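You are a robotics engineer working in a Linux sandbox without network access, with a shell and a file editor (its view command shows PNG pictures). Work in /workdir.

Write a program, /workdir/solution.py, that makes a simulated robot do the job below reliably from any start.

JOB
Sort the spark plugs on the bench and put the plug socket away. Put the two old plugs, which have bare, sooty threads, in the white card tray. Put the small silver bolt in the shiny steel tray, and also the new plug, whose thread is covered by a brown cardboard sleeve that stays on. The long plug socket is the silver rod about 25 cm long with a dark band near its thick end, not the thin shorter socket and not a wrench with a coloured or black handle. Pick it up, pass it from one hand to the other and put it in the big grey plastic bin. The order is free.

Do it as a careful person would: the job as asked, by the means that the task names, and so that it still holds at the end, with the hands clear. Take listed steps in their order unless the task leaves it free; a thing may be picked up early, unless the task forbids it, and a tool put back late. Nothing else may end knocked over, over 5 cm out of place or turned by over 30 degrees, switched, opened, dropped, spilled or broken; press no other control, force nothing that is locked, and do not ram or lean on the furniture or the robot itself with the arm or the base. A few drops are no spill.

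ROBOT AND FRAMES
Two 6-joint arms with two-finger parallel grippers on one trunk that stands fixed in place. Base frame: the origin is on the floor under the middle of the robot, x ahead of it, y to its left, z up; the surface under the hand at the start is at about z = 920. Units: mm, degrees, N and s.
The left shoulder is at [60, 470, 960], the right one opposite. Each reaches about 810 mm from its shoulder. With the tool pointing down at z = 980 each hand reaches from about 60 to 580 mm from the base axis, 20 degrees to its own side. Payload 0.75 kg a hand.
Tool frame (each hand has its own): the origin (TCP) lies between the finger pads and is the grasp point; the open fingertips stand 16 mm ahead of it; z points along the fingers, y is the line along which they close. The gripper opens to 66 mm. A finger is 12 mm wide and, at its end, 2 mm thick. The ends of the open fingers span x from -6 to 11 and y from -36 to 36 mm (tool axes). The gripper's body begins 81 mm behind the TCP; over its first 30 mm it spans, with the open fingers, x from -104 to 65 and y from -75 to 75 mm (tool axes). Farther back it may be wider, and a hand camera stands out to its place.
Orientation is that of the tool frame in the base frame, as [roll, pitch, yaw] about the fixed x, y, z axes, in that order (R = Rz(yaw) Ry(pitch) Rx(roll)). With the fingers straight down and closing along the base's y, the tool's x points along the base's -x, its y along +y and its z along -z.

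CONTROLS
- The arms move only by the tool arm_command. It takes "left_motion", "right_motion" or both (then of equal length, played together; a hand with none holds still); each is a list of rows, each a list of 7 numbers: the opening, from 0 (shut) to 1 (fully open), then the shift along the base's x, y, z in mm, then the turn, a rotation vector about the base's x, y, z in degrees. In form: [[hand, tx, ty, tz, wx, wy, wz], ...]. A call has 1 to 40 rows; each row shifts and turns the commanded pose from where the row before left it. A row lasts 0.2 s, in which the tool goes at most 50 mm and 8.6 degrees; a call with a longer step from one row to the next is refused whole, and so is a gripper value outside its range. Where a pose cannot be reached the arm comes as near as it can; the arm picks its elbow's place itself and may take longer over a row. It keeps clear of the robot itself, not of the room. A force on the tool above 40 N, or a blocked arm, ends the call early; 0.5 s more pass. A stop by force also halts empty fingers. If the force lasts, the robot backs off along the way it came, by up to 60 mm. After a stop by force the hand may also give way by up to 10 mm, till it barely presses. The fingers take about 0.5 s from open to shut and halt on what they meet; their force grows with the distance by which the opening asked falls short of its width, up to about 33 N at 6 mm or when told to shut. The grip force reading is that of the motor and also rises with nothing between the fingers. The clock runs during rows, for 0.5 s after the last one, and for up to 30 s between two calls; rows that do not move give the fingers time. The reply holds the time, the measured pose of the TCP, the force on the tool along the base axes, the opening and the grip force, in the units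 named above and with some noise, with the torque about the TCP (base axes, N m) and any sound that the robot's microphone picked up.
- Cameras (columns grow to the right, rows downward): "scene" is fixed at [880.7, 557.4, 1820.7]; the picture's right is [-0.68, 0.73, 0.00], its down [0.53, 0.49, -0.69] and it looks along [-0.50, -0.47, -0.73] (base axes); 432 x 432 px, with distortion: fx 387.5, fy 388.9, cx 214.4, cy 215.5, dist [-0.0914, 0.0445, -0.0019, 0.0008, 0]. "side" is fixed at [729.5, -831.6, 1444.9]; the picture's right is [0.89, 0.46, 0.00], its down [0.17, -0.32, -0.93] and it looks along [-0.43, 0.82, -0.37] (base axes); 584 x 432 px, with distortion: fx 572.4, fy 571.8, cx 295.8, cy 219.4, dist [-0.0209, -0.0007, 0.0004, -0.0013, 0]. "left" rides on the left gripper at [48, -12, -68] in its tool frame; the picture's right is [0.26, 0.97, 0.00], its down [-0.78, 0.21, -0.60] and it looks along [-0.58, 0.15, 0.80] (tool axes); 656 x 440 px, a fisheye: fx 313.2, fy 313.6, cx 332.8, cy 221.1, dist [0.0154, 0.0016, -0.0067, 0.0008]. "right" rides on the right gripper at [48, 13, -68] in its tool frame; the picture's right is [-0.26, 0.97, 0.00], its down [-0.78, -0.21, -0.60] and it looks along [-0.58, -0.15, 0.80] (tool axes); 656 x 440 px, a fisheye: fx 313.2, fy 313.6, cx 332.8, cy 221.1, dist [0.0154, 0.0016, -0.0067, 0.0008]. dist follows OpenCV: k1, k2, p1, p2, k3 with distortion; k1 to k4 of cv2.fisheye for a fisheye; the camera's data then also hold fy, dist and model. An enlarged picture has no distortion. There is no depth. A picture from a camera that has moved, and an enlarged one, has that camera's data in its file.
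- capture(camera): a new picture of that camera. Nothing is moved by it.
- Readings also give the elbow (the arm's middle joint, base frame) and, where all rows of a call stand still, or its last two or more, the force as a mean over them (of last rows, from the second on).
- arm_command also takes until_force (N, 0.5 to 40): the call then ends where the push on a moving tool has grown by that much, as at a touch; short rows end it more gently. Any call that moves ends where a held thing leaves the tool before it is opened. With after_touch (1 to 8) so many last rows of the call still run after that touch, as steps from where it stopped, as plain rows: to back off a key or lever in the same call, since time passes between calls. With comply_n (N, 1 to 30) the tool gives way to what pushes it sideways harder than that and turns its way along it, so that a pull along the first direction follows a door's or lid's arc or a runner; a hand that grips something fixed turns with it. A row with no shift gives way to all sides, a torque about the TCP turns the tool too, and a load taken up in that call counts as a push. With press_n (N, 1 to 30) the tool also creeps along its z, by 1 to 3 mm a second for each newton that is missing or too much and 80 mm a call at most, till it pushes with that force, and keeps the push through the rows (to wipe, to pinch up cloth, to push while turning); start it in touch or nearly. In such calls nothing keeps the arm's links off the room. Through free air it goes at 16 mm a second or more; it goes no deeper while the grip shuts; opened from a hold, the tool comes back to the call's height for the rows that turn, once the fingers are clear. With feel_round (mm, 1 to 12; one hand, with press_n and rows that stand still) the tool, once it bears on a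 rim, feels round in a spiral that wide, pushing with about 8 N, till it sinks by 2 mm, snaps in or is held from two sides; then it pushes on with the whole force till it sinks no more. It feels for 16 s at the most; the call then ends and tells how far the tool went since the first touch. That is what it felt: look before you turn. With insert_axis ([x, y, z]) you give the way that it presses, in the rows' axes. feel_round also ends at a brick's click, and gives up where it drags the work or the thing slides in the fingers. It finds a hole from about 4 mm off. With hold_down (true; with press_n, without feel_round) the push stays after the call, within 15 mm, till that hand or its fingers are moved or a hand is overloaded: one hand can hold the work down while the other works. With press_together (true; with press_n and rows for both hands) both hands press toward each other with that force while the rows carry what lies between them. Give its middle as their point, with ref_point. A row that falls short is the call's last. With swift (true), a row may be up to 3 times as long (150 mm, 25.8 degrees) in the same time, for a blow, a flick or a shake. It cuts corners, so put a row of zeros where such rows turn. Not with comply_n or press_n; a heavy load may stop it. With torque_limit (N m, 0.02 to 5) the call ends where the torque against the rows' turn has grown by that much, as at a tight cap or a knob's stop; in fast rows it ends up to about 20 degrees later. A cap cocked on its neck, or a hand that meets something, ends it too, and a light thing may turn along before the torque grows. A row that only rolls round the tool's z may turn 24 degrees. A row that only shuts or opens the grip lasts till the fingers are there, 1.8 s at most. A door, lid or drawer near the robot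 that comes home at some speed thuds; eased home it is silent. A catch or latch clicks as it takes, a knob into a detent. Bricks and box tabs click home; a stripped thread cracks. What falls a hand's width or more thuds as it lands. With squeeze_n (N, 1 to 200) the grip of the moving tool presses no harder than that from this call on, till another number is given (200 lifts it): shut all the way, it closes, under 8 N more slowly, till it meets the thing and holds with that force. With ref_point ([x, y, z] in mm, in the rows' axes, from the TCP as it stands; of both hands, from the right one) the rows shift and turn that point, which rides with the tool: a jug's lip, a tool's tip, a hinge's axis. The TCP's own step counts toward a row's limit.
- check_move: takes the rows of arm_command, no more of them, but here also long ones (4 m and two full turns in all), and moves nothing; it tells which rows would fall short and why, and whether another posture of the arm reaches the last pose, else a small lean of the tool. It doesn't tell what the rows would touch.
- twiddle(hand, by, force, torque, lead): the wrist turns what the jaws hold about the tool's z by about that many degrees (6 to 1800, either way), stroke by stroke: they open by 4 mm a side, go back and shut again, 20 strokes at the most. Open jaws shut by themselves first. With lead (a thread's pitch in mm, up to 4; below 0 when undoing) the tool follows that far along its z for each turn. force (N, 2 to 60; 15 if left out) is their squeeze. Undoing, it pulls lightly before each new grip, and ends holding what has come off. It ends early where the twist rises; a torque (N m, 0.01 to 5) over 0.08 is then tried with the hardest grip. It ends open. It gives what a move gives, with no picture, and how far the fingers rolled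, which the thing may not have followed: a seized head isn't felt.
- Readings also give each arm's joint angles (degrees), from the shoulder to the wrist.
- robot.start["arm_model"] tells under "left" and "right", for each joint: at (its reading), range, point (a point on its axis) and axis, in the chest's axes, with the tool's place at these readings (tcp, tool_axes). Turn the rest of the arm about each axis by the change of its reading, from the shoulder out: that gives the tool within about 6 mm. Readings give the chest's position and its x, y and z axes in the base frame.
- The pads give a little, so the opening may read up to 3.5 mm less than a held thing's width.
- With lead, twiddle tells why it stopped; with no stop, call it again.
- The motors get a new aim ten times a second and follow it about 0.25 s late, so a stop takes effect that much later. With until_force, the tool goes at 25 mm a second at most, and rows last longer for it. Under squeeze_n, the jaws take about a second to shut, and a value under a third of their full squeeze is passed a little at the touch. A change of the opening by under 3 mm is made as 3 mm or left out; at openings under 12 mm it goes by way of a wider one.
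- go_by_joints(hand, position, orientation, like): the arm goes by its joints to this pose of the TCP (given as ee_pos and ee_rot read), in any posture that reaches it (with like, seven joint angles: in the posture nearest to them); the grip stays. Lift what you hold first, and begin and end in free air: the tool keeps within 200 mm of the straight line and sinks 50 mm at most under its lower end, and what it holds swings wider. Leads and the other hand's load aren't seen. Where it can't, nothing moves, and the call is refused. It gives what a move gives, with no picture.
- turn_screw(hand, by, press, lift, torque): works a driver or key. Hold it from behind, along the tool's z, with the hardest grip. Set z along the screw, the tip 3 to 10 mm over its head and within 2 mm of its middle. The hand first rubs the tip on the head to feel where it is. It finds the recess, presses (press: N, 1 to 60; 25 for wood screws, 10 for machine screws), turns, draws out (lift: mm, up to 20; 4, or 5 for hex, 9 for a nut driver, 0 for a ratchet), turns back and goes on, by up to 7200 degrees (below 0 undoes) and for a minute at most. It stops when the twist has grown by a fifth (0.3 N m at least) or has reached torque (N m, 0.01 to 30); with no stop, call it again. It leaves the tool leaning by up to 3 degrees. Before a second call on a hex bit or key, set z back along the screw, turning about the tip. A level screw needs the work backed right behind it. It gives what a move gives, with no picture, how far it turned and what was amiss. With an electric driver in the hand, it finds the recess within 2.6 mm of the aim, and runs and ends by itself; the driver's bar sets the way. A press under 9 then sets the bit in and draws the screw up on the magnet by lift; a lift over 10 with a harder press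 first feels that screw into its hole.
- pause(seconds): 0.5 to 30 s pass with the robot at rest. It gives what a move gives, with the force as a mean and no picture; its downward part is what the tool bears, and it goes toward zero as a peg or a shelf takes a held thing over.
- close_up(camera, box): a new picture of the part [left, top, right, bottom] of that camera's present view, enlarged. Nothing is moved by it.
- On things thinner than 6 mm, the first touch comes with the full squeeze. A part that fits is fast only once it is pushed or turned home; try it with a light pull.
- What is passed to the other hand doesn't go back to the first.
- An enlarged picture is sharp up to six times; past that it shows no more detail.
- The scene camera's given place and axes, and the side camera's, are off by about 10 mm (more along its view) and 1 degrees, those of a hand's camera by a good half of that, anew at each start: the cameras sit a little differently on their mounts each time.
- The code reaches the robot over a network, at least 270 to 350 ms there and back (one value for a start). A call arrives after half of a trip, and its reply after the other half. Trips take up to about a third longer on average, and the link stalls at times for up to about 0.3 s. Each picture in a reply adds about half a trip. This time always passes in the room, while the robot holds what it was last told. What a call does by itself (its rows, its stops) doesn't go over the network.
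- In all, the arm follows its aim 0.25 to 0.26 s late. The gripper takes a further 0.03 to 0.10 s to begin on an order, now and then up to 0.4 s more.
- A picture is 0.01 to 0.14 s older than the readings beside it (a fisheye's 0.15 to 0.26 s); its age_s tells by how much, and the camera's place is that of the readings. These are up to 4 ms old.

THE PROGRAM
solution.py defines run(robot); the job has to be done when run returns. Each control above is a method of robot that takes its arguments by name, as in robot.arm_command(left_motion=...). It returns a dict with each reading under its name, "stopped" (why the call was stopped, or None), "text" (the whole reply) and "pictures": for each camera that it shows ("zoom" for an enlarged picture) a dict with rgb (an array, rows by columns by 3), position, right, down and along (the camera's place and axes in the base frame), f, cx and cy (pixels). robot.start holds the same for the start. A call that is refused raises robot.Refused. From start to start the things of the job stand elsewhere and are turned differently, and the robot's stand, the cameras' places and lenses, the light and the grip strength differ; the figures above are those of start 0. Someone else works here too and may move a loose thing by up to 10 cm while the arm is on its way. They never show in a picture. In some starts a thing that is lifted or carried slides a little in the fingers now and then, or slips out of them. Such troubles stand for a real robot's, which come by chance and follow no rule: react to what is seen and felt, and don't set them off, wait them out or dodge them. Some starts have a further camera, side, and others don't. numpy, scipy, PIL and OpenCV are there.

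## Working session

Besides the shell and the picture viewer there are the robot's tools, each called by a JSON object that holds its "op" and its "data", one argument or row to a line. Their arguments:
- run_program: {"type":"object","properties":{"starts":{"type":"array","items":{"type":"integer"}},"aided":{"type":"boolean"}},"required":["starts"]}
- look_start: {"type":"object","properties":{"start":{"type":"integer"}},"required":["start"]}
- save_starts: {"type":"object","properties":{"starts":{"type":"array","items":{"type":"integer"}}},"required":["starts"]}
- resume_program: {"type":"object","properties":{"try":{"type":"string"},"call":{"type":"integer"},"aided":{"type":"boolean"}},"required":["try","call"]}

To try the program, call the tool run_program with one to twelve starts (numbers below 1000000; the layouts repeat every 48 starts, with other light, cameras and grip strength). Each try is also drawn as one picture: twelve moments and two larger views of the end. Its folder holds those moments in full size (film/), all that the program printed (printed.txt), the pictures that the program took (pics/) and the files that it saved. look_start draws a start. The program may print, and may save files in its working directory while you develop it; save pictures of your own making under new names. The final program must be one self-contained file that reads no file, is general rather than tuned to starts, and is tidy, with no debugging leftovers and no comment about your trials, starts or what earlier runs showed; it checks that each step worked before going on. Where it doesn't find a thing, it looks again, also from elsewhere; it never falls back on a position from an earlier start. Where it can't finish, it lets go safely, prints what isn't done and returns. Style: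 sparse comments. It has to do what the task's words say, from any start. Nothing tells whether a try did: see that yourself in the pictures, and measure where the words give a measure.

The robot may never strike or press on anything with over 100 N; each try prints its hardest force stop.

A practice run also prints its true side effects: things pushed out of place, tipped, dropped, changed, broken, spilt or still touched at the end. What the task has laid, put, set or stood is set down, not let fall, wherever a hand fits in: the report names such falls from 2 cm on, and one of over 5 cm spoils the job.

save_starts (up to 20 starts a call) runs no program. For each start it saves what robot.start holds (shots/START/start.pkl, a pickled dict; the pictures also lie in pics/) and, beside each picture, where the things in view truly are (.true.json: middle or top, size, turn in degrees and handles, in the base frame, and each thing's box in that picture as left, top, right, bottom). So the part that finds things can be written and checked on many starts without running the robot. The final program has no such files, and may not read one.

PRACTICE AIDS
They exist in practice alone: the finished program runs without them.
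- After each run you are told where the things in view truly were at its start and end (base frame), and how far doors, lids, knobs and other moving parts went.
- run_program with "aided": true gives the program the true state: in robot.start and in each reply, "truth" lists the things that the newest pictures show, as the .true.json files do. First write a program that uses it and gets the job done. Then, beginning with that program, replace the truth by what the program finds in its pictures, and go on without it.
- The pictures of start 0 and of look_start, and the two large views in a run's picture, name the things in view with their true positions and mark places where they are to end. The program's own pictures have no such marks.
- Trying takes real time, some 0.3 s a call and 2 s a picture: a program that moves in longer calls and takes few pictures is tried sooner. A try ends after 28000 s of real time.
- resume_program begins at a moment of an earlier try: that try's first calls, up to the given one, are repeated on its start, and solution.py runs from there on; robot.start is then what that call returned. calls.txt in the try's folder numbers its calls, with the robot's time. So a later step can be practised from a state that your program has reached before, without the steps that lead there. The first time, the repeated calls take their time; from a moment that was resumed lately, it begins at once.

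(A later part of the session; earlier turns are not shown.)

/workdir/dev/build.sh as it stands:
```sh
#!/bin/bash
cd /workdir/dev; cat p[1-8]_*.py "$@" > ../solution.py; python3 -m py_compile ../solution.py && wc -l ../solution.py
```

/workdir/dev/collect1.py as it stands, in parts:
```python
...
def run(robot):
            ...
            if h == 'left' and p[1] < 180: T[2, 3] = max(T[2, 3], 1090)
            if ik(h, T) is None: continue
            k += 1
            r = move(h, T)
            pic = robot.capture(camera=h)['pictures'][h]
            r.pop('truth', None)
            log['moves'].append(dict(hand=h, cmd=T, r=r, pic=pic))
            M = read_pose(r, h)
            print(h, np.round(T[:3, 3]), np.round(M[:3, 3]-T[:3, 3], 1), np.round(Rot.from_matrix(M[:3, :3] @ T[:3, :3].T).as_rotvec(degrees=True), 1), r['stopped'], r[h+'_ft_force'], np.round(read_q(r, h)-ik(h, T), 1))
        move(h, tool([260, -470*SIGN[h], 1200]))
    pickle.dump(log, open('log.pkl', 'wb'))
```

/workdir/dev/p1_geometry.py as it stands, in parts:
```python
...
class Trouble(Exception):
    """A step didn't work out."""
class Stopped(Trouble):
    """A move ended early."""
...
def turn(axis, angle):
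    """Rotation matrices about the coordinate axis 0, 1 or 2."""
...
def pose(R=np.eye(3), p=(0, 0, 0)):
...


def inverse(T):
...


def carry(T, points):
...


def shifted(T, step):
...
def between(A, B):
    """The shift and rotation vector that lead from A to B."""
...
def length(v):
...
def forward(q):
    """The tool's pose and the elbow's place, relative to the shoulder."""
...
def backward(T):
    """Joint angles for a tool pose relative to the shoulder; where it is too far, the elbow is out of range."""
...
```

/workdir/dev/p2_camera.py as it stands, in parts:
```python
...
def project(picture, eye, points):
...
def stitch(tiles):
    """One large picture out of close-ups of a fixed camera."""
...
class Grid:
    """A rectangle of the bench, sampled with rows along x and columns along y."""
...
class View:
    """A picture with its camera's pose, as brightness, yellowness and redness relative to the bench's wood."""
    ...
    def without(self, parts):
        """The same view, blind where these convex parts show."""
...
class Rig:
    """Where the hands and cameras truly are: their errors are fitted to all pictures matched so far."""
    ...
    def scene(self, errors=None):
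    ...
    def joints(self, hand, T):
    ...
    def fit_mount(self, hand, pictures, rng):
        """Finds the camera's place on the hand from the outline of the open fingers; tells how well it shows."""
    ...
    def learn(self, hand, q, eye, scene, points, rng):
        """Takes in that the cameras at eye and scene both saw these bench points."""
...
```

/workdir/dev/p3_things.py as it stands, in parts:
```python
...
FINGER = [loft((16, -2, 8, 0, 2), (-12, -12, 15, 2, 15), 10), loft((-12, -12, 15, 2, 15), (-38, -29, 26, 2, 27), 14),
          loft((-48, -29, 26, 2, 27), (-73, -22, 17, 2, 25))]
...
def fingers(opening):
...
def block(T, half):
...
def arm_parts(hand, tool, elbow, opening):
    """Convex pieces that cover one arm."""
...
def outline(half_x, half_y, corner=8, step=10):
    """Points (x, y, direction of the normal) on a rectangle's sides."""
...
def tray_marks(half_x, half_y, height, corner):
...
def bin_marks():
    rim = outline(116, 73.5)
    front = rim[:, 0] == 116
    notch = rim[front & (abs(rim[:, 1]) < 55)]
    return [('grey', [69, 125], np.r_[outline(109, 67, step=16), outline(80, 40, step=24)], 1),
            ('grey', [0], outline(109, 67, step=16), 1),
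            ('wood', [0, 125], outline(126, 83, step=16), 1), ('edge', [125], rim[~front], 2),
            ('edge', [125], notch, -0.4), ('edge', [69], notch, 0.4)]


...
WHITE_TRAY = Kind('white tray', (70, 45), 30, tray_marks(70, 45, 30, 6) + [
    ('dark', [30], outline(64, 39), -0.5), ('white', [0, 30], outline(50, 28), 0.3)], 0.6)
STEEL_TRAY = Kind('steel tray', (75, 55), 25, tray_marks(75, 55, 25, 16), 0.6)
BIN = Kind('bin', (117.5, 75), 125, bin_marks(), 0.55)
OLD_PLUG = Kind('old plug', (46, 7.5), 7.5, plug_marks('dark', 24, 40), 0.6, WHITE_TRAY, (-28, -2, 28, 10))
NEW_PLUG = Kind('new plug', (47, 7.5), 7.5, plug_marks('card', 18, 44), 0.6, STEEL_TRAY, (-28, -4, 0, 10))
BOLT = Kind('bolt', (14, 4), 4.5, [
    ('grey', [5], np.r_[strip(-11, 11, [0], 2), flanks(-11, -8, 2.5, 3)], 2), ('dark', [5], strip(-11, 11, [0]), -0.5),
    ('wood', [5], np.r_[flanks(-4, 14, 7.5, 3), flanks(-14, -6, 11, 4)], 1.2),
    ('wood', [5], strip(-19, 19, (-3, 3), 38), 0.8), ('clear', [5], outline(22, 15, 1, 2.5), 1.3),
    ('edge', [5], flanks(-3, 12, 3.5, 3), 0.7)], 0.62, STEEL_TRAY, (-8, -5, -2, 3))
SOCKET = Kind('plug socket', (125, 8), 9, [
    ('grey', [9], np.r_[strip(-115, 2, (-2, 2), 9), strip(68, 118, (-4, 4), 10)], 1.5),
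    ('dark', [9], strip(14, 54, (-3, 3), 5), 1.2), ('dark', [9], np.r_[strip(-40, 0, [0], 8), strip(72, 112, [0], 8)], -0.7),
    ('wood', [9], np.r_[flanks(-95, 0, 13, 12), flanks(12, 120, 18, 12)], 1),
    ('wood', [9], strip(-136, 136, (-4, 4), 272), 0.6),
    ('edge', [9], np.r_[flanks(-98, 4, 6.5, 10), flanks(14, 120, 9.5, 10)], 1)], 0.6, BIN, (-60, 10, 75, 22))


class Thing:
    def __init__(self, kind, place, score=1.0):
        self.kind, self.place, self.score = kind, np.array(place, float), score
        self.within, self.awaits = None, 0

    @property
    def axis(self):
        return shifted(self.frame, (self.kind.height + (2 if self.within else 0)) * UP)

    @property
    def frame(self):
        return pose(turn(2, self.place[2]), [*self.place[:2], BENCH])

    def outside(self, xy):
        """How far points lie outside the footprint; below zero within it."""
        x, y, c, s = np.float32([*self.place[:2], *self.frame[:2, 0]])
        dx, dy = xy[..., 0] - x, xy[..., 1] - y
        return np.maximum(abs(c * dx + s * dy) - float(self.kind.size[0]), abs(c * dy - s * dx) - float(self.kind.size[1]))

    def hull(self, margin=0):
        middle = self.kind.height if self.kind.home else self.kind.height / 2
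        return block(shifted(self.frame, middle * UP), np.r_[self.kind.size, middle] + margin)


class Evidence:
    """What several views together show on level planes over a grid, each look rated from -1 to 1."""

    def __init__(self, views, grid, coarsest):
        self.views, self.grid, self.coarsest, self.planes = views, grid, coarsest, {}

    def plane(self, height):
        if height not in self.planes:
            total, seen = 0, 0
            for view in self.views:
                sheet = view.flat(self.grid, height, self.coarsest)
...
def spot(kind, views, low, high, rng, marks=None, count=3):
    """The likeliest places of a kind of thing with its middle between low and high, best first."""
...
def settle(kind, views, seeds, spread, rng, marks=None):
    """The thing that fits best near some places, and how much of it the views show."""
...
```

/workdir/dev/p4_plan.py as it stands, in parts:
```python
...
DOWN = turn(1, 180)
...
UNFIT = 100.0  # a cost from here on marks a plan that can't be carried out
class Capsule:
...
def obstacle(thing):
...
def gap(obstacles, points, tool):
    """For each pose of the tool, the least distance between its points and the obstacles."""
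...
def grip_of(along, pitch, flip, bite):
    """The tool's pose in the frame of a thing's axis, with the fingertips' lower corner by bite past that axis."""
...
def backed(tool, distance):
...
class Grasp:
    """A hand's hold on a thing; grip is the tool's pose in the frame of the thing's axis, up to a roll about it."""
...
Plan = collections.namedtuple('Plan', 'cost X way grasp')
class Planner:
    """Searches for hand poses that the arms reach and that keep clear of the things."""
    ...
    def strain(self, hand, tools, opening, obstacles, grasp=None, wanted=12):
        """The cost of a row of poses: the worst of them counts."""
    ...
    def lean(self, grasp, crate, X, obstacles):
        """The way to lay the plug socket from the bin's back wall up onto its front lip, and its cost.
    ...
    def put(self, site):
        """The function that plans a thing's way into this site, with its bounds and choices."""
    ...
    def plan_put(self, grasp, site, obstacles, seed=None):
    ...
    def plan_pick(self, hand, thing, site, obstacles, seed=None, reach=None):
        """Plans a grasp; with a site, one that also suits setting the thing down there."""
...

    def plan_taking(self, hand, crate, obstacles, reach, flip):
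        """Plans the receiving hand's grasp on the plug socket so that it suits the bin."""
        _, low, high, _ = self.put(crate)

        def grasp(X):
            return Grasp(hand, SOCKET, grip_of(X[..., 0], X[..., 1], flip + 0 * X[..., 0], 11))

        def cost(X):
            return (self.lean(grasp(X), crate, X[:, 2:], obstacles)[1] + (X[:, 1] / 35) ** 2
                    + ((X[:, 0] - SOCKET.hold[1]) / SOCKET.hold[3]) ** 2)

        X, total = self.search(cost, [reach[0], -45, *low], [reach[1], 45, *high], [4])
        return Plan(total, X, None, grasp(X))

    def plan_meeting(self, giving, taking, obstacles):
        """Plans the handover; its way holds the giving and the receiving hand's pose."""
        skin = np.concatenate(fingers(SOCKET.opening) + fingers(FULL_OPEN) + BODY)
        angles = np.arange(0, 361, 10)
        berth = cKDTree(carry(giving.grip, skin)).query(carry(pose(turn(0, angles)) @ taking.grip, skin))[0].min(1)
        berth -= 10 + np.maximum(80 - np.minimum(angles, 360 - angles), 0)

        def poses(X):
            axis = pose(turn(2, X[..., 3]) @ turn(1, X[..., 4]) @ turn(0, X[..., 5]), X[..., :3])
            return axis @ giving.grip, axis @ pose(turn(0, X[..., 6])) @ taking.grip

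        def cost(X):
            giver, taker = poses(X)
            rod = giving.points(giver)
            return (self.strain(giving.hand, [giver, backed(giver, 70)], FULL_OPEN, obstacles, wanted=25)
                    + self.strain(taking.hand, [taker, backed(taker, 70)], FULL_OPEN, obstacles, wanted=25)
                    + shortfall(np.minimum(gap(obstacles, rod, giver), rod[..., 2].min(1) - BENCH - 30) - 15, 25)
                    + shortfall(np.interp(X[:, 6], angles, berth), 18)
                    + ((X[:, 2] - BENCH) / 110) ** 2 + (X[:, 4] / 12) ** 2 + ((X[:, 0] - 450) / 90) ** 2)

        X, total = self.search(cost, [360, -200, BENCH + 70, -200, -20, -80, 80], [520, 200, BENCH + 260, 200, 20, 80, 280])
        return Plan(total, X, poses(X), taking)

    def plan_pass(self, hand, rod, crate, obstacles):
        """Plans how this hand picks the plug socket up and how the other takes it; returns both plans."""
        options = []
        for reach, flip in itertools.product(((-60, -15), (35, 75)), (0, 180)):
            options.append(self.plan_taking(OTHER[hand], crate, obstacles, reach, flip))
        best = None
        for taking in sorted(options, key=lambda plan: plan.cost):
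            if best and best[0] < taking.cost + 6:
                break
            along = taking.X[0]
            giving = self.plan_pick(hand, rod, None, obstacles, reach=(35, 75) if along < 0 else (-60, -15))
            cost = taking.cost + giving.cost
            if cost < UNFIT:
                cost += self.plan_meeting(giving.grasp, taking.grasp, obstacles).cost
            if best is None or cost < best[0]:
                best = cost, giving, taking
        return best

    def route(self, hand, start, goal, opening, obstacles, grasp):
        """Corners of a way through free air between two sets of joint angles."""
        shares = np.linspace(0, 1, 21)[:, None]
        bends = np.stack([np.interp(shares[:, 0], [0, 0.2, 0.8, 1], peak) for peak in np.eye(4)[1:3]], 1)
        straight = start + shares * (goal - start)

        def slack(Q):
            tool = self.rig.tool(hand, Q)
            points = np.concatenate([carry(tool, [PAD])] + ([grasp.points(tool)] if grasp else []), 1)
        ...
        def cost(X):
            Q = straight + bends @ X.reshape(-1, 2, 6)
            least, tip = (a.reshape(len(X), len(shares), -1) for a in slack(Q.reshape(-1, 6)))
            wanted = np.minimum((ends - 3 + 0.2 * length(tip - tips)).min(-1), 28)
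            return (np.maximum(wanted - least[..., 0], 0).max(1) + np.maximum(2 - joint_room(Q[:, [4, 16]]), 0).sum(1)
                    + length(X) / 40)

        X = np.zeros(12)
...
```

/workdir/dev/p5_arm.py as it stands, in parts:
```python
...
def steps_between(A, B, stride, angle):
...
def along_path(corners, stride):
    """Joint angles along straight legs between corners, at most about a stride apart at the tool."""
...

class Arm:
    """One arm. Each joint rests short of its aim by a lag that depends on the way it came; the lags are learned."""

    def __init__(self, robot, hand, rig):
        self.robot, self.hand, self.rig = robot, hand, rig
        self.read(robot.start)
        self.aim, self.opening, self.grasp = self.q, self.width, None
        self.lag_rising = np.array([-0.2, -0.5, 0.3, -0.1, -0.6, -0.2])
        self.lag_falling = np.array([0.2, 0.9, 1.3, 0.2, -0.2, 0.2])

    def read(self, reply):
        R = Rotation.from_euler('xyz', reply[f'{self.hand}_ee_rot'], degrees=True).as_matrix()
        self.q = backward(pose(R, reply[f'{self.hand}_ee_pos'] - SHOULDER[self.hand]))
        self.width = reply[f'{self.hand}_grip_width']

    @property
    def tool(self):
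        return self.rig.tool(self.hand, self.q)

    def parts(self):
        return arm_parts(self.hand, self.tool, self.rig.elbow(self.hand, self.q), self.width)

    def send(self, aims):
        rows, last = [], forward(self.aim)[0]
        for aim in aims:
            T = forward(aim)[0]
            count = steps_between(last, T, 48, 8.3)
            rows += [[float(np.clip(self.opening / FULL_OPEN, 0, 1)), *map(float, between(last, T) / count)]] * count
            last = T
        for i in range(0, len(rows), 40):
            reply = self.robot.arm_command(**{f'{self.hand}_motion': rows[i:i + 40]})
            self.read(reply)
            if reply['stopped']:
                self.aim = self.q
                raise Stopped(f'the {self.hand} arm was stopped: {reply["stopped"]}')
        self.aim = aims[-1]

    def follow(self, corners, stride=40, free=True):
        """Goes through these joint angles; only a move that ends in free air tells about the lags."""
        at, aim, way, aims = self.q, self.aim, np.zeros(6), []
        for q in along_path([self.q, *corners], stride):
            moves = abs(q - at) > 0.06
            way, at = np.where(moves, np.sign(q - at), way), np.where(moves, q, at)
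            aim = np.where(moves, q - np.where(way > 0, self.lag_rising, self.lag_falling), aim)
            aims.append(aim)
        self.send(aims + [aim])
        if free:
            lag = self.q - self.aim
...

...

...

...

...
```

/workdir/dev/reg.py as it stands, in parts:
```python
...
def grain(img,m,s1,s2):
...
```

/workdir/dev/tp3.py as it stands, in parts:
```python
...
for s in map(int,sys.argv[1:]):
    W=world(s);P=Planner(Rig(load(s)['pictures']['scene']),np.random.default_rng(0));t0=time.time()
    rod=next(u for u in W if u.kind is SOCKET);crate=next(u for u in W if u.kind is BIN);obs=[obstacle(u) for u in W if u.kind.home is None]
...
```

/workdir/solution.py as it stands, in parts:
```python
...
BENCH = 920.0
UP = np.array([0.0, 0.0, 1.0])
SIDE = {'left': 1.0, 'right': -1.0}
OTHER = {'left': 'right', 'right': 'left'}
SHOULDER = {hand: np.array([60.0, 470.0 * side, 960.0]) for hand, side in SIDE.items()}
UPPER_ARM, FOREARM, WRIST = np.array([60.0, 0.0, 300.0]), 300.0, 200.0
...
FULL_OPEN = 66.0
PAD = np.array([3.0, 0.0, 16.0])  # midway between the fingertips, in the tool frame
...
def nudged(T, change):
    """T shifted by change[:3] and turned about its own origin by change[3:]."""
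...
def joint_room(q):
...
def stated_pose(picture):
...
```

```bash
cd /workdir/dev; df -h /workdir | tail -1; du -sh /workdir/runs; ls ../runs/007_start10/pics | head -8; python3 - <<'E'
p='p4_plan.py';s=open(p).read()
a=s.index("    def plan_taking(");b=s.index("    def plan_meeting(")
s=s[:a]+'''    def plan_taking(self, hand, crate, obstacles, flip):
        """Plans the receiving hand's grasp on the plug socket's dark band so that it suits the bin."""
        _, low, high, _ = self.put(crate)

        def grasp(X):
            return Grasp(hand, SOCKET, grip_of(X[..., 0], X[..., 1], flip + 0 * X[..., 0], 11))

        def cost(X):
            return self.lean(grasp(X), crate, X[:, 2:], obstacles)[1] + (X[:, 0] / 30) ** 2 + (X[:, 1] / 35) ** 2

        X, total = self.search(cost, [35, -45, *low], [70, 45, *high], [4])
        return Plan(total, X, None, grasp(X))

'''+s[b:]
a=s.index("    def plan_pass(");b=s.index("    def route(")
s=s[:a]+'''    def plan_receiving(self, giving, crate, obstacles):
        """The best handover of the plug socket from this grasp."""
        options = []
        for flip in (0, 180):
            taking = self.plan_taking(OTHER[giving.hand], crate, obstacles, flip)
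            if taking.cost < UNFIT:
                meeting = self.plan_meeting(giving, taking.grasp, obstacles)
                taking = meeting._replace(cost=meeting.cost + taking.cost)
            options.append(taking)
        return min(options, key=lambda plan: plan.cost)

    def plan_look(self, hand, point, distance, obstacles):
        """Plans a pose from which the hand's camera sees a point clear of the fingers."""
        camera = self.rig.mounts[hand][:3, 3]
        sight = camera + np.outer(np.linspace(0, distance, 12), turn(1, -14) @ UP)

        def tool(X):
            R = turn(2, X[..., 0]) @ turn(1, -X[..., 1]) @ turn(2, X[..., 2] - X[..., 0]) @ turn(1, -14) @ DOWN
            return pose(R, point - R @ sight[-1])

        def cost(X):
            T = tool(X)
            blocked = gap(obstacles, carry(T, sight[:-2]), pose(p=np.tile(point, (len(X), 1))))
            return (self.strain(hand, [T], FULL_OPEN, obstacles, wanted=35) + (X[:, 1] / 20) ** 2
                    + (self.rig.joints(hand, T)[:, 5] / 90) ** 2 + np.maximum(25 - blocked, 0) / 8)

        X, total = self.search(cost, [-180, 0, -150], [180, 50, 150])
        return Plan(total, X, [tool(X)], None)

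'''+s[b:]
open(p,'w').write(s)

p='p5_arm.py';s=open(p).read()
a=s.index("class Arm:")
s=s[:a]+'''class Arm:
    """One arm. Each joint rests short of its aim by a lag that depends on the way it came; the lags are learned."""

    def __init__(self, robot, hand, rig):
        self.robot, self.hand, self.rig = robot, hand, rig
        self.read(robot.start)
        self.aim, self.opening, self.grasp = self.q, FULL_OPEN, None
        self.lag_rising = np.array([-0.2, -0.5, 0.3, -0.1, -0.4, -0.2])
        self.lag_falling = np.array([0.2, 1.6, 1.2, 0.2, 0.0, 0.2])

    def read(self, reply):
        R = Rotation.from_euler('xyz', reply[f'{self.hand}_ee_rot'], degrees=True).as_matrix()
        self.q = backward(pose(R, reply[f'{self.hand}_ee_pos'] - SHOULDER[self.hand]))
        self.width = reply[f'{self.hand}_grip_width']

    @property
    def tool(self):
        return self.rig.tool(self.hand, self.q)

    def parts(self):
        return arm_parts(self.hand, self.tool, self.rig.elbow(self.hand, self.q), self.width)

    def load(self):
        """The hull of what the hand holds, as a list."""
        if not self.grasp:
            return []
        return [block(self.tool @ inverse(self.grasp.grip), self.grasp.kind.size[[0, 1, 1]] + 5)]

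    def obstacles(self):
        tool, elbow = self.tool, self.rig.elbow(self.hand, self.q)
        tip, base, palm, wrist = carry(tool, [(0, 0, 0), (0, 0, -50), (-15, 0, -105), (0, 0, -WRIST)])
        held = [Capsule(*self.grasp.points(tool)[[0, -1]], 10)] if self.grasp else []
        return held + [Capsule(tip, base, 22), Capsule(palm, (palm + wrist) / 2, 80), Capsule(wrist, elbow, 50)]

    def send(self, aims):
        rows, last = [], forward(self.aim)[0]
        for aim in aims:
            T = forward(aim)[0]
            count = steps_between(last, T, 48, 8.3)
            rows += [[float(np.clip(self.opening / FULL_OPEN, 0, 1)), *map(float, between(last, T) / count)]] * count
            last = T
        for i in range(0, len(rows), 40):
            reply = self.robot.arm_command(**{f'{self.hand}_motion': rows[i:i + 40]})
            self.read(reply)
            if reply['stopped'] or 'out of reach' in reply['text']:
                self.aim = self.q
                raise Stopped(f'the {self.hand} arm was stopped ({reply["stopped"] or "out of reach"})')
        self.aim = aims[-1]

    @staticmethod
    def sag(q):
        """The share of the shoulder's lag that grows with the arm's reach."""
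        T = forward(q)[0]
        return np.eye(6)[1] * 0.007 * (length(T[:2, 3] - WRIST * T[:2, 2]) - 400)

    def follow(self, corners, stride=40, free=True):
        """Goes through these joint angles; only a move that ends in free air tells about the lags."""
        at, aim, way, aims = self.q, self.aim, np.zeros(6), []
        for q in along_path([self.q, *corners], stride):
            moves = abs(q - at) > 0.1
            way, at = np.where(moves, np.sign(q - at), way), np.where(moves, q, at)
            aim = np.where(moves, q - np.where(way > 0, self.lag_rising, self.lag_falling + self.sag(q)), aim)
            aims.append(aim)
        self.send(aims + [aim])
        if free:
            lag = np.clip(self.q - self.aim, -4, 5)
            self.lag_rising += 0.6 * (way > 0) * (lag - self.lag_rising)
            self.lag_falling += 0.6 * (way < 0) * (lag - self.sag(self.q) - self.lag_falling)

    def miss(self, T):
        return (carry(self.tool, [PAD]) - carry(T, [PAD]))[0]

    def slide(self, tools, stride=20, free=True):
        self.follow([self.rig.joints(self.hand, T) for T in tools], stride, free)

    def home_in(self, T, tolerance=3):
        for _ in range(4):
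            if length(self.miss(T)) > tolerance:
                self.slide([T])

    def set_opening(self, opening):
        self.opening = opening
        self.send([self.aim] * 3)
'''
open(p,'w').write(s)

p='p3_things.py';s=open(p).read()
s=s.replace("""('edge', [125], notch, -0.4), ('edge', [69], notch, 0.4)]""","""('edge', [125], notch, -0.6), ('edge', [69], notch, 0.6), ('edge', [125], notch * [-1, 1, 1], 0.5)]""")
s=s.replace("('white', [0, 30], outline(50, 28), 0.3)], 0.6)","('white', [0, 30], outline(50, 28), 0.3)], 0.74)")
s=s.replace("tray_marks(75, 55, 25, 16), 0.6)","tray_marks(75, 55, 25, 16), 0.76)").replace("bin_marks(), 0.55)","bin_marks(), 0.45)")
s=s.replace("24, 40), 0.6,","24, 40), 0.75,").replace("18, 44), 0.6,","18, 44), 0.72,").replace("0.7)], 0.62,","0.7)], 0.78,").replace("1)], 0.6, BIN","1)], 0.66, BIN")
s=s.replace("""

class Thing:""","""WANTED = [BIN, WHITE_TRAY, STEEL_TRAY, SOCKET, NEW_PLUG, OLD_PLUG, OLD_PLUG, BOLT]


class Thing:""").replace("BIN, (-60, 10, 75, 22))WANTED","BIN, (-60, 10, 75, 22))\nWANTED")
s=s.replace("""

class Evidence:""","""
    def walls(self):
        x, y, z = *self.kind.size, self.kind.height / 2
        return [block(self.frame @ pose(p=(a * x, b * y, z)), (1 if a else x, 1 if b else y, z))
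                for a, b in ((1, 0), (-1, 0), (0, 1), (0, -1))]


class Evidence:""")
open(p,'w').write(s)
E
cat > p6_sight.py <<'E'

# ---------------------------------------------------------------- looking

WORK_LOW, WORK_HIGH = np.array([250.0, -720.0]), np.array([790.0, 720.0])


class Sight:
    """Takes pictures and gives them as views with corrected poses, blind where the robot is in the way."""

    def __init__(self, robot, arms, rig, rng):
        self.robot, self.arms, self.rig, self.rng = robot, arms, rig, rng
        self.scene = robot.start['pictures']['scene']
        self.size = np.array(self.scene['rgb'].shape[1::-1])
        self.chart = None

    def zoom(self, low, high):
        box = [int(v) for v in (*np.maximum(low, 0), *np.minimum(high, self.size))]
        return self.robot.close_up(camera='scene', box=box)['pictures']['zoom']

    def from_scene(self, picture):
        return View(picture, self.rig.scene(), [part for arm in self.arms.values() for part in arm.parts() + arm.load()])

    def overview(self):
        """The whole bench, stitched out of close-ups. The first one is kept as the chart of its grain."""
        pixels = project(self.scene, self.rig.scene(), Grid(WORK_LOW, WORK_HIGH, 20).points()).reshape(-1, 2)
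        side = self.size.min() / 4
        cells, counts = np.unique(pixels[((pixels > 0) & (pixels < self.size - 12)).all(1)] // side, axis=0, return_counts=True)
        view = self.from_scene(stitch([self.zoom(cell * side - 3, cell * side + side + 3) for cell in cells[counts > 3]]))
        self.chart = self.chart or view
        return view

    def around(self, point, radius=250):
        eye = self.rig.scene()
        half = min(self.scene['f'] * radius / length(point - eye[:3, 3]), self.size.min() / 2)
        middle = np.clip(project(self.scene, eye, point), half, self.size - half)
        return self.from_scene(self.zoom(middle - half, middle + half))

    def capture(self, arm):
        reply = self.robot.capture(camera=arm.hand)
        arm.read(reply)
        return reply['pictures'][arm.hand]

    def from_hand(self, arm, picture=None):
        """A view from a hand's camera; each one that matches the chart improves the rig's calibration."""
        picture, hand = picture or self.capture(arm), arm.hand
        other = self.arms[OTHER[hand]]
        view = View(picture, self.rig.eye(hand, arm.q),
                    arm.parts()[:2 * len(FINGER)] + arm.load() + other.parts() + other.load())
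        spread = [12, 12, 8, 4, 4, 4] if len(self.rig.matches[hand]) < 2 else [5, 5, 4, 1, 1, 1]
        self.chart.eye = self.rig.scene()
        fit, points = match_grain(view, self.chart, np.array(spread, float), self.rng)
        if fit > 0.4:
            self.rig.learn(hand, arm.q, view.eye, self.chart.eye, points, self.rng)
        view.eye, self.chart.eye = self.rig.eye(hand, arm.q), self.rig.scene()
        return view


def contained(marks):
    """A thing's marks for a container's floor instead of the bench."""
    return [('dark', z, points, -weight) if look == 'wood' else (look, z, points, weight)
            for look, z, points, weight in marks if look != 'clear' and (look != 'wood' or weight > 0)]


class Bench:
    """What lies where."""

    def __init__(self, rng):
        self.rng, self.things, self.hints = rng, [], []

    def first(self, kind):
        return next((thing for thing in self.things if thing.kind is kind), None)

    def missing(self):
        wanted = list(WANTED)
        for thing in self.things:
            wanted.remove(thing.kind)
        return wanted

    def obstacles(self, but=None):
        return [obstacle(thing) for thing in self.things if thing is not but]

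    def blind(self, views, kind, but=None, within=None):
        """The views without the things that may hide one of this kind or be taken for it."""
        others = [t for t in self.things if t is not but and t is not within and (kind.home or not t.kind.home)]
        parts = [t.hull(2) for t in others] + (within.walls() if within else [])
        return [view.without(parts) for view in views]

    def search(self, views, low=WORK_LOW, high=WORK_HIGH):
        """Looks on the bare bench for what is missing; doubtful finds are noted as hints."""
        for kind in self.missing():
            for thing in spot(kind, self.blind(views, kind), low, high, self.rng)[:1]:
                if thing.score > kind.sure:
                    self.things.append(thing)
                elif thing.score > kind.sure - 0.15:
                    self.hints.append(thing.place[:2])

    def move(self, thing, place):
        if not thing.kind.home:
            place = np.r_[place[:2], thing.place[2] + (place[2] - thing.place[2] + 90) % 180 - 90]
        change = Thing(thing.kind, place).frame @ inverse(thing.frame)
        for content in self.things:
            if content.within is thing:
                content.place = np.r_[(change @ content.frame)[:2, 3], content.place[2] + place[2] - thing.place[2]]
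        thing.place = place

    def track(self, thing, views):
        """Follows a thing to where the views show it; forgets it if they show that it is gone."""
        kind = thing.kind
        views = self.blind(views, kind, thing)
        found, shown = settle(kind, views[:1], [thing.place], 4, self.rng)
        if len(views) > 1 and (shown < 0.8 or found.score < kind.sure):
            found, shown = settle(kind, views, [thing.place], 4, self.rng)
        if shown < 0.5:
            return False
        if found.score < max(kind.sure + 0.05, 0.7):
            for other in spot(kind, views, thing.place[:2] - 115, thing.place[:2] + 115, self.rng, count=1):
                if other.score > max(found.score + 0.06, kind.sure - 0.06):
                    found = other
        if found.score > kind.sure - 0.12:
            self.move(thing, found.place)
            return True
        if shown > 0.75:
            self.things.remove(thing)
        return False

    def update(self, views, middle=None):
        """Tracks all that stands on the bare bench, or only what is near a point; returns what was seen."""
        near = [t for t in self.things if not t.within and (middle is None or t.outside(middle[:2]) < 200)]
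        return [t for t in sorted(near, key=lambda t: WANTED.index(t.kind)) if self.track(t, views)]
E
cat > p7_job.py <<'E'

# ---------------------------------------------------------------- the job

PARKED = np.array([0.0, -30.0, 92.0, 0.0, 112.0, 0.0])
ORDER = [NEW_PLUG, BOLT, OLD_PLUG, SOCKET]


class Job:
    def __init__(self, robot):
        self.robot, self.rng = robot, np.random.default_rng(0)
        self.rig = Rig(robot.start['pictures']['scene'])
        self.arms = {hand: Arm(robot, hand, self.rig) for hand in SIDE}
        self.sight = Sight(robot, self.arms, self.rig, self.rng)
        self.planner, self.bench = Planner(self.rig, self.rng), Bench(self.rng)
        self.receiver = None
        self.tries = collections.Counter()

    # moving about

    def go(self, arm, q):
        if abs(q - arm.q).max() > 2.5:
            obstacles = self.bench.obstacles() + self.arms[OTHER[arm.hand]].obstacles()
            opening = max(arm.width, arm.opening)
            arm.follow(self.planner.route(arm.hand, arm.q, q, opening, obstacles, arm.grasp))

    def travel(self, arm, tool):
        self.go(arm, self.rig.joints(arm.hand, tool))
        arm.home_in(tool, 6)

    def park(self, *arms):
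        for arm in arms or self.arms.values():
            self.go(arm, PARKED)

    def work_with(self, hand):
        self.park(self.arms[OTHER[hand]])
        return self.arms[hand]

    # getting to know the bench

    def look_at(self, xy, hands=SIDE, distance=250):
        """A close view of a spot from the nearest hand that gets one."""
        point = np.r_[xy, BENCH]
        for hand in sorted(hands, key=lambda hand: length(point - SHOULDER[hand])):
            plan = self.planner.plan_look(hand, point, distance, self.bench.obstacles())
            if plan.cost < UNFIT:
                arm = self.work_with(hand)
                self.travel(arm, plan.way[0])
                return self.sight.from_hand(arm)
        return None

    def calibrate(self):
        self.park()
        self.sight.overview()
        for hand, arm in self.arms.items():
            pictures = [self.robot.start['pictures'][hand], self.sight.capture(arm)]
            for x, y, yaw in ((370, 400, 0), (400, 270, -35), (330, 200, -70), (380, 520, 30)):
                if len(self.rig.matches[hand]) < 2:
                    arm.slide([pose(turn(2, yaw * SIDE[hand]) @ turn(1, -10) @ DOWN, (x, y * SIDE[hand], 1160))], 40)
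                    pictures.append(self.sight.capture(arm))
                    if len(pictures) == 3:
                        self.rig.fit_mount(hand, pictures, self.rng)
                    self.sight.from_hand(arm, pictures[-1])
            if not self.rig.matches[hand]:
                raise Trouble(f"the {hand} hand's camera doesn't show the bench")
            self.park(arm)

    def face_bin(self):
        """Tells the bin's low front from its back by a look from above."""
        crate = self.bench.first(BIN)
        view = crate and self.look_at(crate.place[:2], distance=340)
        if view and self.bench.track(crate, [view]):
            crate.place = settle(BIN, [view], [crate.place, crate.place + [0, 0, 180]], 3, self.rng)[0].place

    def find_missing(self):
        pass

    # handling

    def approach(self, arm, target, plan, replan):
        """Brings the hand close over a thing or container, looking and planning anew till that stays put."""
        for _ in range(5):
            if plan.cost >= UNFIT:
                raise Trouble(f'the {target.kind.name} is out of reach')
            self.travel(arm, plan.way[0])
            shift = self.look_again(arm, target)
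            plan = replan(plan.X if shift < 15 else None)
            change = between(arm.tool, plan.way[0])
            if plan.cost >= UNFIT or length(change[:3]) > 30 or length(change[3:]) > 15:
                continue
            if not arm.grasp:
                arm.opening = target.kind.opening
            arm.slide(plan.way[:2])
            arm.home_in(plan.way[1])
            return plan
        raise Trouble(f"the {target.kind.name} doesn't keep still")

    def look_again(self, arm, target):
        """Looks at a target and its surroundings; tells how far it has moved."""
        before, middle = target.place[:2], target.frame[:3, 3]
        self.bench.update([self.sight.from_hand(arm), self.sight.around(middle)], middle)
        if target not in self.bench.things:
            self.bench.hints.append(before)
            raise Trouble(f'the {target.kind.name} is gone')
        return length(target.place[:2] - before)

    def check_hold(self, arm):
        if not 3 < arm.width < 2 * arm.grasp.kind.size[1] + 9:
            raise Trouble(f"the {arm.grasp.kind.name} isn't in the {arm.hand} hand")

    def pick_up(self, arm, thing, plan, replan):
        arm.opening = FULL_OPEN
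        plan = self.approach(arm, thing, plan, replan)
        way = plan.way
        arm.slide([way[2], shifted(way[3], -2 * UP)], 10, free=False)
        short = arm.miss(way[3])[2]
        if short > 8:
            raise Trouble(f'the fingers stand on something by the {thing.kind.name}')
        if short > 0:
            arm.slide([shifted(way[3], -(2 + min(short, 4)) * UP)], free=False)
        arm.set_opening(0)
        self.bench.things.remove(thing)
        arm.grasp = plan.grasp
        self.check_hold(arm)
        self.withdraw(arm, way)
        self.check_hold(arm)

    def withdraw(self, arm, way):
        arm.slide(way[2:0:-1])
        arm.home_in(way[1], 6)
        arm.slide(way[:1])

    def set_down(self, arm, site):
        grasp = arm.grasp

        def replan(seed):
            return self.planner.plan_put(grasp, site, self.bench.obstacles(), seed)

        way = self.approach(arm, site, replan(None), replan).way
        self.check_hold(arm)
        for tool in way[2:]:
            arm.slide([tool], 12, free=False)
            if arm.miss(tool)[2] > 12:
                raise Trouble(f'the {grasp.kind.name} meets something over the {site.kind.name}')
        self.let_go(arm, site)
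        self.withdraw(arm, way)

    def let_go(self, arm, site):
        axis = arm.tool @ inverse(arm.grasp.grip)
        thing = Thing(arm.grasp.kind, [*axis[:2, 3], np.degrees(np.arctan2(axis[1, 0], axis[0, 0]))])
        thing.within, arm.grasp = site, None
        self.bench.things.append(thing)
        arm.set_opening(max(arm.width + 11, 22))

    def sort(self, thing):
        home = self.bench.first(thing.kind.home)
        home.awaits = sum(t.kind.home is home.kind and t.within is not home for t in self.bench.things)

        def plan_for(hand, seed=None):
            return self.planner.plan_pick(hand, thing, home, self.bench.obstacles(thing), seed)

        plans = []
        for hand in sorted(SIDE, key=lambda hand: length(home.frame[:3, 3] - SHOULDER[hand])):
            if not plans or plans[0].cost > 3:
                plans.append(plan_for(hand))
        plan = min(plans, key=lambda plan: plan.cost)
        arm = self.work_with(plan.grasp.hand)
        self.pick_up(arm, thing, plan, lambda seed: plan_for(arm.hand, seed))
        self.set_down(arm, home)
        arm.set_opening(FULL_OPEN)
        self.sight.from_hand(arm)

    def pass_on(self, rod):
        crate = self.bench.first(BIN)

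        def plan_for(hand, seed=None):
            return self.planner.plan_pick(hand, rod, None, self.bench.obstacles(rod), seed, (-60, -15))

        options = []
        for hand in SIDE:
            plan = plan_for(hand)
            if plan.cost < UNFIT:
                later = self.planner.plan_receiving(plan.grasp, crate, self.bench.obstacles(rod))
                plan = plan._replace(cost=plan.cost + later.cost)
            options.append(plan)
        plan = min(options, key=lambda plan: plan.cost)
        giver = self.work_with(plan.grasp.hand)
        taker = self.arms[OTHER[giver.hand]]
        self.pick_up(giver, rod, plan, lambda seed: plan_for(giver.hand, seed))
        meeting = self.planner.plan_receiving(giver.grasp, crate, self.bench.obstacles())
        if meeting.cost >= UNFIT:
            raise Trouble('the hands have no room to meet')
        giving, taking = meeting.way
        self.travel(giver, giving)
        taking = giver.tool @ inverse(giving) @ taking
        taker.opening = FULL_OPEN
        self.travel(taker, backed(taking, 70))
        self.sight.from_hand(taker)
        self.check_hold(giver)
        taker.opening = 50
        taker.slide([backed(taking, 35), taking])
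        taker.home_in(taking)
        taker.set_opening(0)
        taker.grasp = meeting.grasp
        self.check_hold(taker)
        giver.grasp = None
        giver.set_opening(50)
        self.receiver = taker.hand
        giver.slide([backed(giver.tool, 35), backed(giver.tool, 70)])
        self.park(giver)
        self.set_down(taker, crate)
        taker.set_opening(FULL_OPEN)
        self.sight.from_hand(taker)

    def work(self):
        self.calibrate()
        self.bench.search([self.sight.chart])
        self.face_bin()
        for kind in ORDER:
            for thing in [t for t in self.bench.things if t.kind is kind]:
                self.pass_on(thing) if kind is SOCKET else self.sort(thing)
        self.park()
        self.sight.overview()


def run(robot):
    Job(robot).work()
E
cat > dbg.py <<'E'

# ---- dev only
import pickle, time, traceback, os
np.set_printoptions(suppress=True, linewidth=220, precision=1)
NAMES = {OLD_PLUG: ['old number 1 spark plug', 'old number 2 spark plug'], NEW_PLUG: ['new spark plug'], BOLT: ['coil bolt'], SOCKET: ['long spark plug socket'], WHITE_TRAY: ['white card tray'], STEEL_TRAY: ['steel parts tray'], BIN: ['parts bin']}
ALLN = sum(NAMES.values(), [])
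class Spy:
    def __init__(s, robot):
        s.r, s.start, s.Refused, s.n, s.job, s.t = robot, robot.start, robot.Refused, 0, None, 0
        s.T = {t['name']: t for t in robot.start.get('truth') or []}; s.f = open('log.txt', 'w'); s.views = []
    def log(s, *a): print('#%d %.0fs' % (s.n, s.t), *a, file=s.f, flush=True)
    def __getattr__(s, name):
        def call(**k):
            r = getattr(s.r, name)(**k); s.n += 1; s.t = r.get('time', s.t)
            if r.get('stopped') or 'out of reach' in r['text'] or 'sound' in r['text'] or 'heard' in r['text']:
                s.log('!!', r['stopped'], [l for l in r['text'].split('\n') if not l.startswith(('left_', 'right_', 'chest', 'time', 'left joints', 'right joints'))])
            for t in r.get('truth') or []:
                if t['name'] in ALLN:
                    old = s.T.get(t['name']); s.T[t['name']] = t
                    held = [a for a in s.job.arms.values() if a.grasp and t['name'] in NAMES[a.grasp.kind]]
                    if old and not held and length(np.subtract(old['centre'], t['centre'])) > 4:
                        s.log('  truth moved', t['name'], old['centre'], t['centre'], t['yaw'], 'tilt', t['tilt'], 'hands', r['left_ee_pos'], r['right_ee_pos'])
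            return r
        return call
SPY = None
def watch(cls, name, after):
    f = getattr(cls, name)
    def g(self, *a, **k):
        t = time.process_time(); r = f(self, *a, **k); m = after(self, r, *a, **k)
        if m is not None: SPY.log(name, m, '(%.1fs)' % (time.process_time() - t) if time.process_time() - t > 1 else '')
        return r
    setattr(cls, name, g)
def err(t):
    c = [SPY.T[n]['centre'] for n in NAMES.get(t.kind, []) if n in SPY.T]
    return '%s%s%s' % (t.kind.name, t.place.round(), ' err%s' % min((t.place[:2] - x[:2] for x in c), key=length).round() if c else '')
def keep(v, tag, extra=None):
    p = dict(v.picture); p['rgb'] = cv2.imencode('.png', p['rgb'])[1]
    j = SPY.job
    pickle.dump(dict(n=SPY.n, tag=tag, pic=p, eye=v.eye, seen=cv2.imencode('.png', v.seen)[1], T=dict(SPY.T), extra=extra,
                     things=[(t.kind.name, t.place, t.within.kind.name if t.within else None) for t in j.bench.things],
                     arms={h: (a.tool, a.width, a.grasp and (a.grasp.kind.name, a.grasp.grip)) for h, a in j.arms.items()}), open('v%03d_%s.pkl' % (SPY.n, tag), 'wb'))
def inhand(a):
    if not a.grasp: return ''
    ax = a.tool @ inverse(a.grasp.grip); c = [SPY.T[n] for n in NAMES[a.grasp.kind] if n in SPY.T]
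    if not c: return ''
    t = min(c, key=lambda t: length(ax[:3, 3] - t['centre']))
    return 'held err%s slope %.0f/%.0f' % (np.round(t['centre'] - ax[:3, 3]), np.degrees(np.arccos(ax[2, 0])), t['tilt'])
_mg = match_grain
def match_grain(view, chart, spread, rng):
    e = view.eye; r = _mg(view, chart, spread, rng); d = between(e, view.eye); SPY.fit = 'fit %.2f %.1fmm %.1fdeg' % (r[0], length(d[:3]), length(d[3:])); return r
watch(Sight, 'from_hand', lambda s, r, a, *x: (keep(r, a.hand), '%s %s %s' % (a.hand, SPY.fit, inhand(a)))[1])
watch(Sight, 'from_scene', lambda s, r, p: keep(r, 'over' if 'covered' in p else 'scene'))
watch(Rig, 'fit_mount', lambda s, r, *a: '%.2f' % r)
watch(Bench, 'search', lambda s, r, *a, **k: [err(t) + ' %.2f' % t.score for t in s.things] + [k.name for k in s.missing()])
watch(Bench, 'move', lambda s, r, t, p: None)
watch(Job, 'look_again', lambda s, r, a, t, *x: '%s shift %.1f' % (err(t), r))
watch(Job, 'approach', lambda s, r, a, t, *x: '%s %s cost %.1f %s miss %s' % (a.hand, t.kind.name, r.cost, r.X.round(), a.miss(r.way[1])))
watch(Job, 'check_hold', lambda s, r, a: '%s w %.1f %s' % (a.hand, a.width, inhand(a)))
watch(Planner, 'route', lambda s, r, h, a, b, *x: 'bent %s' % (r[0] - (a + .2 * (b - a))).round() if length(r[0] - (a + .2 * (b - a))) > .1 else None)
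_so = Arm.set_opening
def set_opening(a, o):
    SPY.log('grip', a.hand, '%.0f' % o, 'pad', carry(a.tool, [PAD])[0]); _so(a, o)
Arm.set_opening = set_opening
def print(*a, **k):
    import builtins
    if 'file' not in k: SPY.log('PRINT', *a)
    builtins.print(*a, **k)
_init = Job.__init__
def init(j, robot): _init(j, robot); SPY.job = j
Job.__init__ = init
_run = run
def run(robot):
    global SPY
    SPY = Spy(robot); t = time.time()
    try: _run(SPY)
    except Exception:
        SPY.log(traceback.format_exc()); raise
    finally: SPY.log('end cpu %.0f wall %.0f' % (time.process_time(), time.time() - t))
E
./build.sh dbg.py
```

```text
/dev/vda        252G  2.1G   80G   3% /
483M	/workdir/runs
000_left.json
000_left.png
000_right.json
000_right.png
000_scene.json
000_scene.png
000_side.json
000_side.png
1512 ../solution.py
```

{"op": "run_program", "data": {
  "starts": [0],
  "aided": true
}}

```text
start 0: the program crashed; ended at 0 s after 0 calls; force stops 0; side effects: none; picture: runs/010_start0/film.png
truly, at the start (base frame, mm): old number 1 spark plug middle [365.0, 101.0, 927.0], turned -90.0 degrees; white card tray middle [554.0, 67.0, 935.0], turned -85.0 degrees; old number 2 spark plug middle [385.0, 31.0, 927.0], turned -90.0 degrees; coil bolt middle [415.0, 184.0, 925.0], turned -90.0 degrees; steel parts tray middle [558.0, 302.0, 932.0], turned -96.0 degrees; new spark plug middle [365.0, 252.0, 927.0], turned -87.0 degrees; long spark plug socket middle [429.0, 425.0, 929.0], turned 0.0 degrees; parts bin middle [429.0, -225.0, 982.0], turned 174.0 degrees; cardboard plug sleeve middle [397.0, 251.0, 929.0], turned -87.0 degrees; number 2 plug box middle [610.0, -470.0, 932.0], turned 80.0 degrees; end flap middle [621.0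, -408.0, 947.0], turned to 100.0 degrees (shut 0.0, open 170.0); cardboard plug sleeve middle [614.0, -304.0, 927.0], turned -150.0 degrees; end flap middle [669.0, -403.0, 953.0], turned to 130.0 degrees (shut 0.0, open 170.0); cardboard plug sleeve middle [573.0, -230.0, 927.0], turned -80.0 degrees
truly, at the end (base frame, mm): old number 1 spark plug middle [365.0, 101.0, 927.0], turned -90.0 degrees; white card tray middle [554.0, 67.0, 935.0], turned -85.0 degrees; old number 2 spark plug middle [385.0, 31.0, 927.0], turned -90.0 degrees; coil bolt middle [415.0, 184.0, 925.0], turned -90.0 degrees; steel parts tray middle [558.0, 302.0, 932.0], turned -96.0 degrees; new spark plug middle [365.0, 252.0, 927.0], turned -87.0 degrees; long spark plug socket middle [429.0, 425.0, 929.0], turned 0.0 degrees; parts bin middle [429.0, -225.0, 982.0], turned 174.0 degrees; cardboard plug sleeve middle [397.0, 251.0, 929.0], turned -87.0 degrees; number 2 plug box middle [610.0, -470.0, 932.0], turned 80.0 degrees; end flap middle [621.0, -408.0, 947.0], turned to 100.0 degrees (shut 0.0, open 170.0); cardboard plug sleeve middle [614.0, -304.0, 927.0], turned -150.0 degrees; end flap middle [669.0, -403.0, 953.0], turned to 130.0 degrees (shut 0.0, open 170.0); cardboard plug sleeve middle [573.0, -230.0, 927.0], turned -80.0 degrees
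truly, parts that move: end flap turns from 0 (shut) to 170 (open) degrees: 100 at the start, 100 to 100 on the way, 100 at the end; end flap turns from 0 (shut) to 170 (open) degrees: 130 at the start, 130 to 130 on the way, 130 at the end
Traceback (most recent call last):
  File "solution.py", line 1509, in run
    try: _run(SPY)
         ~~~~^^^^^
  File "solution.py", line 1434, in run
    Job(robot).work()
    ~~~~~~~~~~~~~~~^^
  File "solution.py", line 1423, in work
    self.calibrate()
    ~~~~~~~~~~~~~~^^
  File "solution.py", line 1260, in calibrate
    self.park()
    ~~~~~~~~~^^
  File "solution.py", line 1240, in park
    self.go(arm, PARKED)
    ~~~~~~~^^^^^^^^^^^^^
  File "solution.py", line 1232, in go
    arm.follow(self.planner.route(arm.hand, arm.q, q, opening, obstacles, arm.grasp))
               ~~~~~~~~~~~~~~~~~~^^^^^^^^^^^^^^^^^^^^^^^^^^^^^^^^^^^^^^^^^^^^^^^^^^^
  File "solution.py", line 1463, in g
    t = time.process_time(); r = f(self, *a, **k); m = after(self, r, *a, **k)
                                 ~^^^^^^^^^^^^^^^
  File "solution.py", line 971, in route
    if cost(X[None])[0] > 0:
       ~~~~^^^^^^^^^
  File "solution.py", line 966, in cost
    wanted = np.minimum((ends - 3 + 0.2 * length(tip - tips)).min(-1), 28)
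                                                 ~~~~^~~~~~
ValueError: operands could not be broadcast together with shapes (1,21,3) (2,3)
```

```bash
cd /workdir/runs; cat $(ls -d 0* | tail -1)/log.txt | cut -c1-420
```

```text
#0 0s Traceback (most recent call last):
  File "solution.py", line 1509, in run
    try: _run(SPY)
         ~~~~^^^^^
  File "solution.py", line 1434, in run
    Job(robot).work()
    ~~~~~~~~~~~~~~~^^
  File "solution.py", line 1423, in work
    self.calibrate()
    ~~~~~~~~~~~~~~^^
  File "solution.py", line 1260, in calibrate
    self.park()
    ~~~~~~~~~^^
  File "solution.py", line 1240, in park
    self.go(arm, PARKED)
    ~~~~~~~^^^^^^^^^^^^^
  File "solution.py", line 1232, in go
    arm.follow(self.planner.route(arm.hand, arm.q, q, opening, obstacles, arm.grasp))
               ~~~~~~~~~~~~~~~~~~^^^^^^^^^^^^^^^^^^^^^^^^^^^^^^^^^^^^^^^^^^^^^^^^^^^
  File "solution.py", line 1463, in g
    t = time.process_time(); r = f(self, *a, **k); m = after(self, r, *a, **k)
                                 ~^^^^^^^^^^^^^^^
  File "solution.py", line 971, in route
    if cost(X[None])[0] > 0:
       ~~~~^^^^^^^^^
  File "solution.py", line 966, in cost
    wanted = np.minimum((ends - 3 + 0.2 * length(tip - tips)).min(-1), 28)
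                                                 ~~~~^~~~~~
ValueError: operands could not be broadcast together with shapes (1,21,3) (2,3) 

#0 0s end cpu 1 wall 0
```

```bash
cd /workdir/dev; python3 - <<'E'
p='p4_plan.py';s=open(p).read()
s=s.replace("""            least, tip = (a.reshape(len(X), len(shares), -1) for a in slack(Q.reshape(-1, 6)))
            wanted = np.minimum((ends - 3 + 0.2 * length(tip - tips)).min(-1), 28)
            return (np.maximum(wanted - least[..., 0], 0).max(1) + np.maximum(2 - joint_room(Q[:, [4, 16]]), 0).sum(1)
                    + length(X) / 40)
""","""            least, tip = slack(Q.reshape(-1, 6))
            wanted = np.minimum((ends - 3 + 0.2 * length(tip[:, None] - tips)).min(1), 28)
            lacking = np.maximum(wanted - least, 0).reshape(len(X), -1).max(1)
            return lacking + np.maximum(-joint_room(Q[:, [4, 16]]), 0).sum(1) + length(X) / 40
""")
open(p,'w').write(s)
E
cat > mock.py <<'E'
# smoke test only: ideal arms, pictures painted from one logged top view
import sys,os,pickle,glob
s_=int(sys.argv[1]);FLAKY=float(sys.argv[2]) if len(sys.argv)>2 else 0
os.makedirs('/tmp/mock%d'%s_,exist_ok=True);os.chdir('/tmp/mock%d'%s_)
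exec(compile(open('/workdir/solution.py').read(),'solution.py','exec'))
L=pickle.load(open(glob.glob(f'/workdir/runs/00[47]_start{s_}/log.pkl')[0],'rb'));big=stitch(L['tiles']);st=L['start'];eye0=stated_pose(st['pictures']['scene']);rig0=Rig(st['pictures']['scene'])
class Robot:
    class Refused(Exception): pass
    def __init__(s):
        s.start=st;s.T={h:pose(Rotation.from_euler('xyz',st[h+'_ee_rot'],degrees=True).as_matrix(),st[h+'_ee_pos']) for h in SIDE};s.w={h:66 for h in SIDE};s.t=0;s.rng=np.random.default_rng(1)
    def reply(s,**p):
        r={'time':s.t,'stopped':None,'text':'','pictures':p}
        for h in SIDE: r.update({h+'_ee_pos':s.T[h][:3,3].tolist(),h+'_ee_rot':Rotation.from_matrix(s.T[h][:3,:3]).as_euler('xyz',degrees=True).tolist(),h+'_grip_width':s.w[h],h+'_ft_force':[0,0,0]})
        return r
    def arm_command(s,**k):
        for h in SIDE:
            rows=k.get(h+'_motion',[]);assert len(rows)<=40
            for r in rows:
                assert length(r[1:4])<=50 and length(r[4:])<=8.6 and 0<=r[0]<=1
                s.T[h]=nudged(s.T[h],np.array(r[1:]));s.w[h]=max(66*r[0],12);s.t+=.2
        r=s.reply()
        if s.rng.random()<FLAKY: r['stopped']='force'
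        return r
    def close_up(s,camera,box):
        c=st['pictures']['scene'];k=432/(box[2]-box[0]);assert min(box)>=0 and max(box)<=432
        f=c['f']*k;cx=(c['cx']-box[0])*k;cy=(c['cy']-box[1])*k;g=f/big['f']
        return s.reply(zoom=dict(rgb=cv2.warpAffine(big['rgb'],np.array([[g,0,cx-g*big['cx']],[0,g,cy-g*big['cy']]]),(432,432)),f=f,cx=cx,cy=cy))
    def capture(s,camera):
        p=dict(st['pictures'][camera]);e=s.T[camera]@rig0.mounts[camera];v,u=np.indices((440,656));x=(u-p['cx'])/p['f'];y=(v-p['cy'])/p['fy'];r=np.hypot(x,y)+1e-9;t=r/(1+.0154*r*r)
        d=np.stack([x/r*np.sin(t),y/r*np.sin(t),np.cos(t)],-1)@e[:3,:3].T;P=e[:3,3]+d*((BENCH-e[2,3])/np.minimum(d[...,2:],-.01))
        p['rgb']=cv2.remap(big['rgb'],project(big,eye0,P),None,cv2.INTER_LINEAR);return s.reply(**{camera:p})
Rig.fit_mount=lambda *a:1
run(Robot())
E
./build.sh dbg.py; export OMP_NUM_THREADS=1 OPENBLAS_NUM_THREADS=1; time python3 mock.py 10 2>&1 | tail -12; tail -5 /tmp/mock10/log.txt | cut -c1-300
```

```text
1512 ../solution.py
    run(Robot())
    ~~~^^^^^^^^^
  File "solution.py", line 1509, in run
  File "solution.py", line 1434, in run
  File "solution.py", line 1428, in work
  File "solution.py", line 1376, in sort
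  File "solution.py", line 1346, in set_down
  File "solution.py", line 1463, in g
  File "solution.py", line 1293, in approach
  File "solution.py", line 1463, in g
  File "solution.py", line 1311, in look_again
Trouble: the steel tray is gone
  File "solution.py", line 1463, in g
  File "solution.py", line 1311, in look_again
Trouble: the steel tray is gone

#40 25s end cpu 29 wall 28
real	0m28.473s
user	0m28.253s
sys	0m0.514s
```

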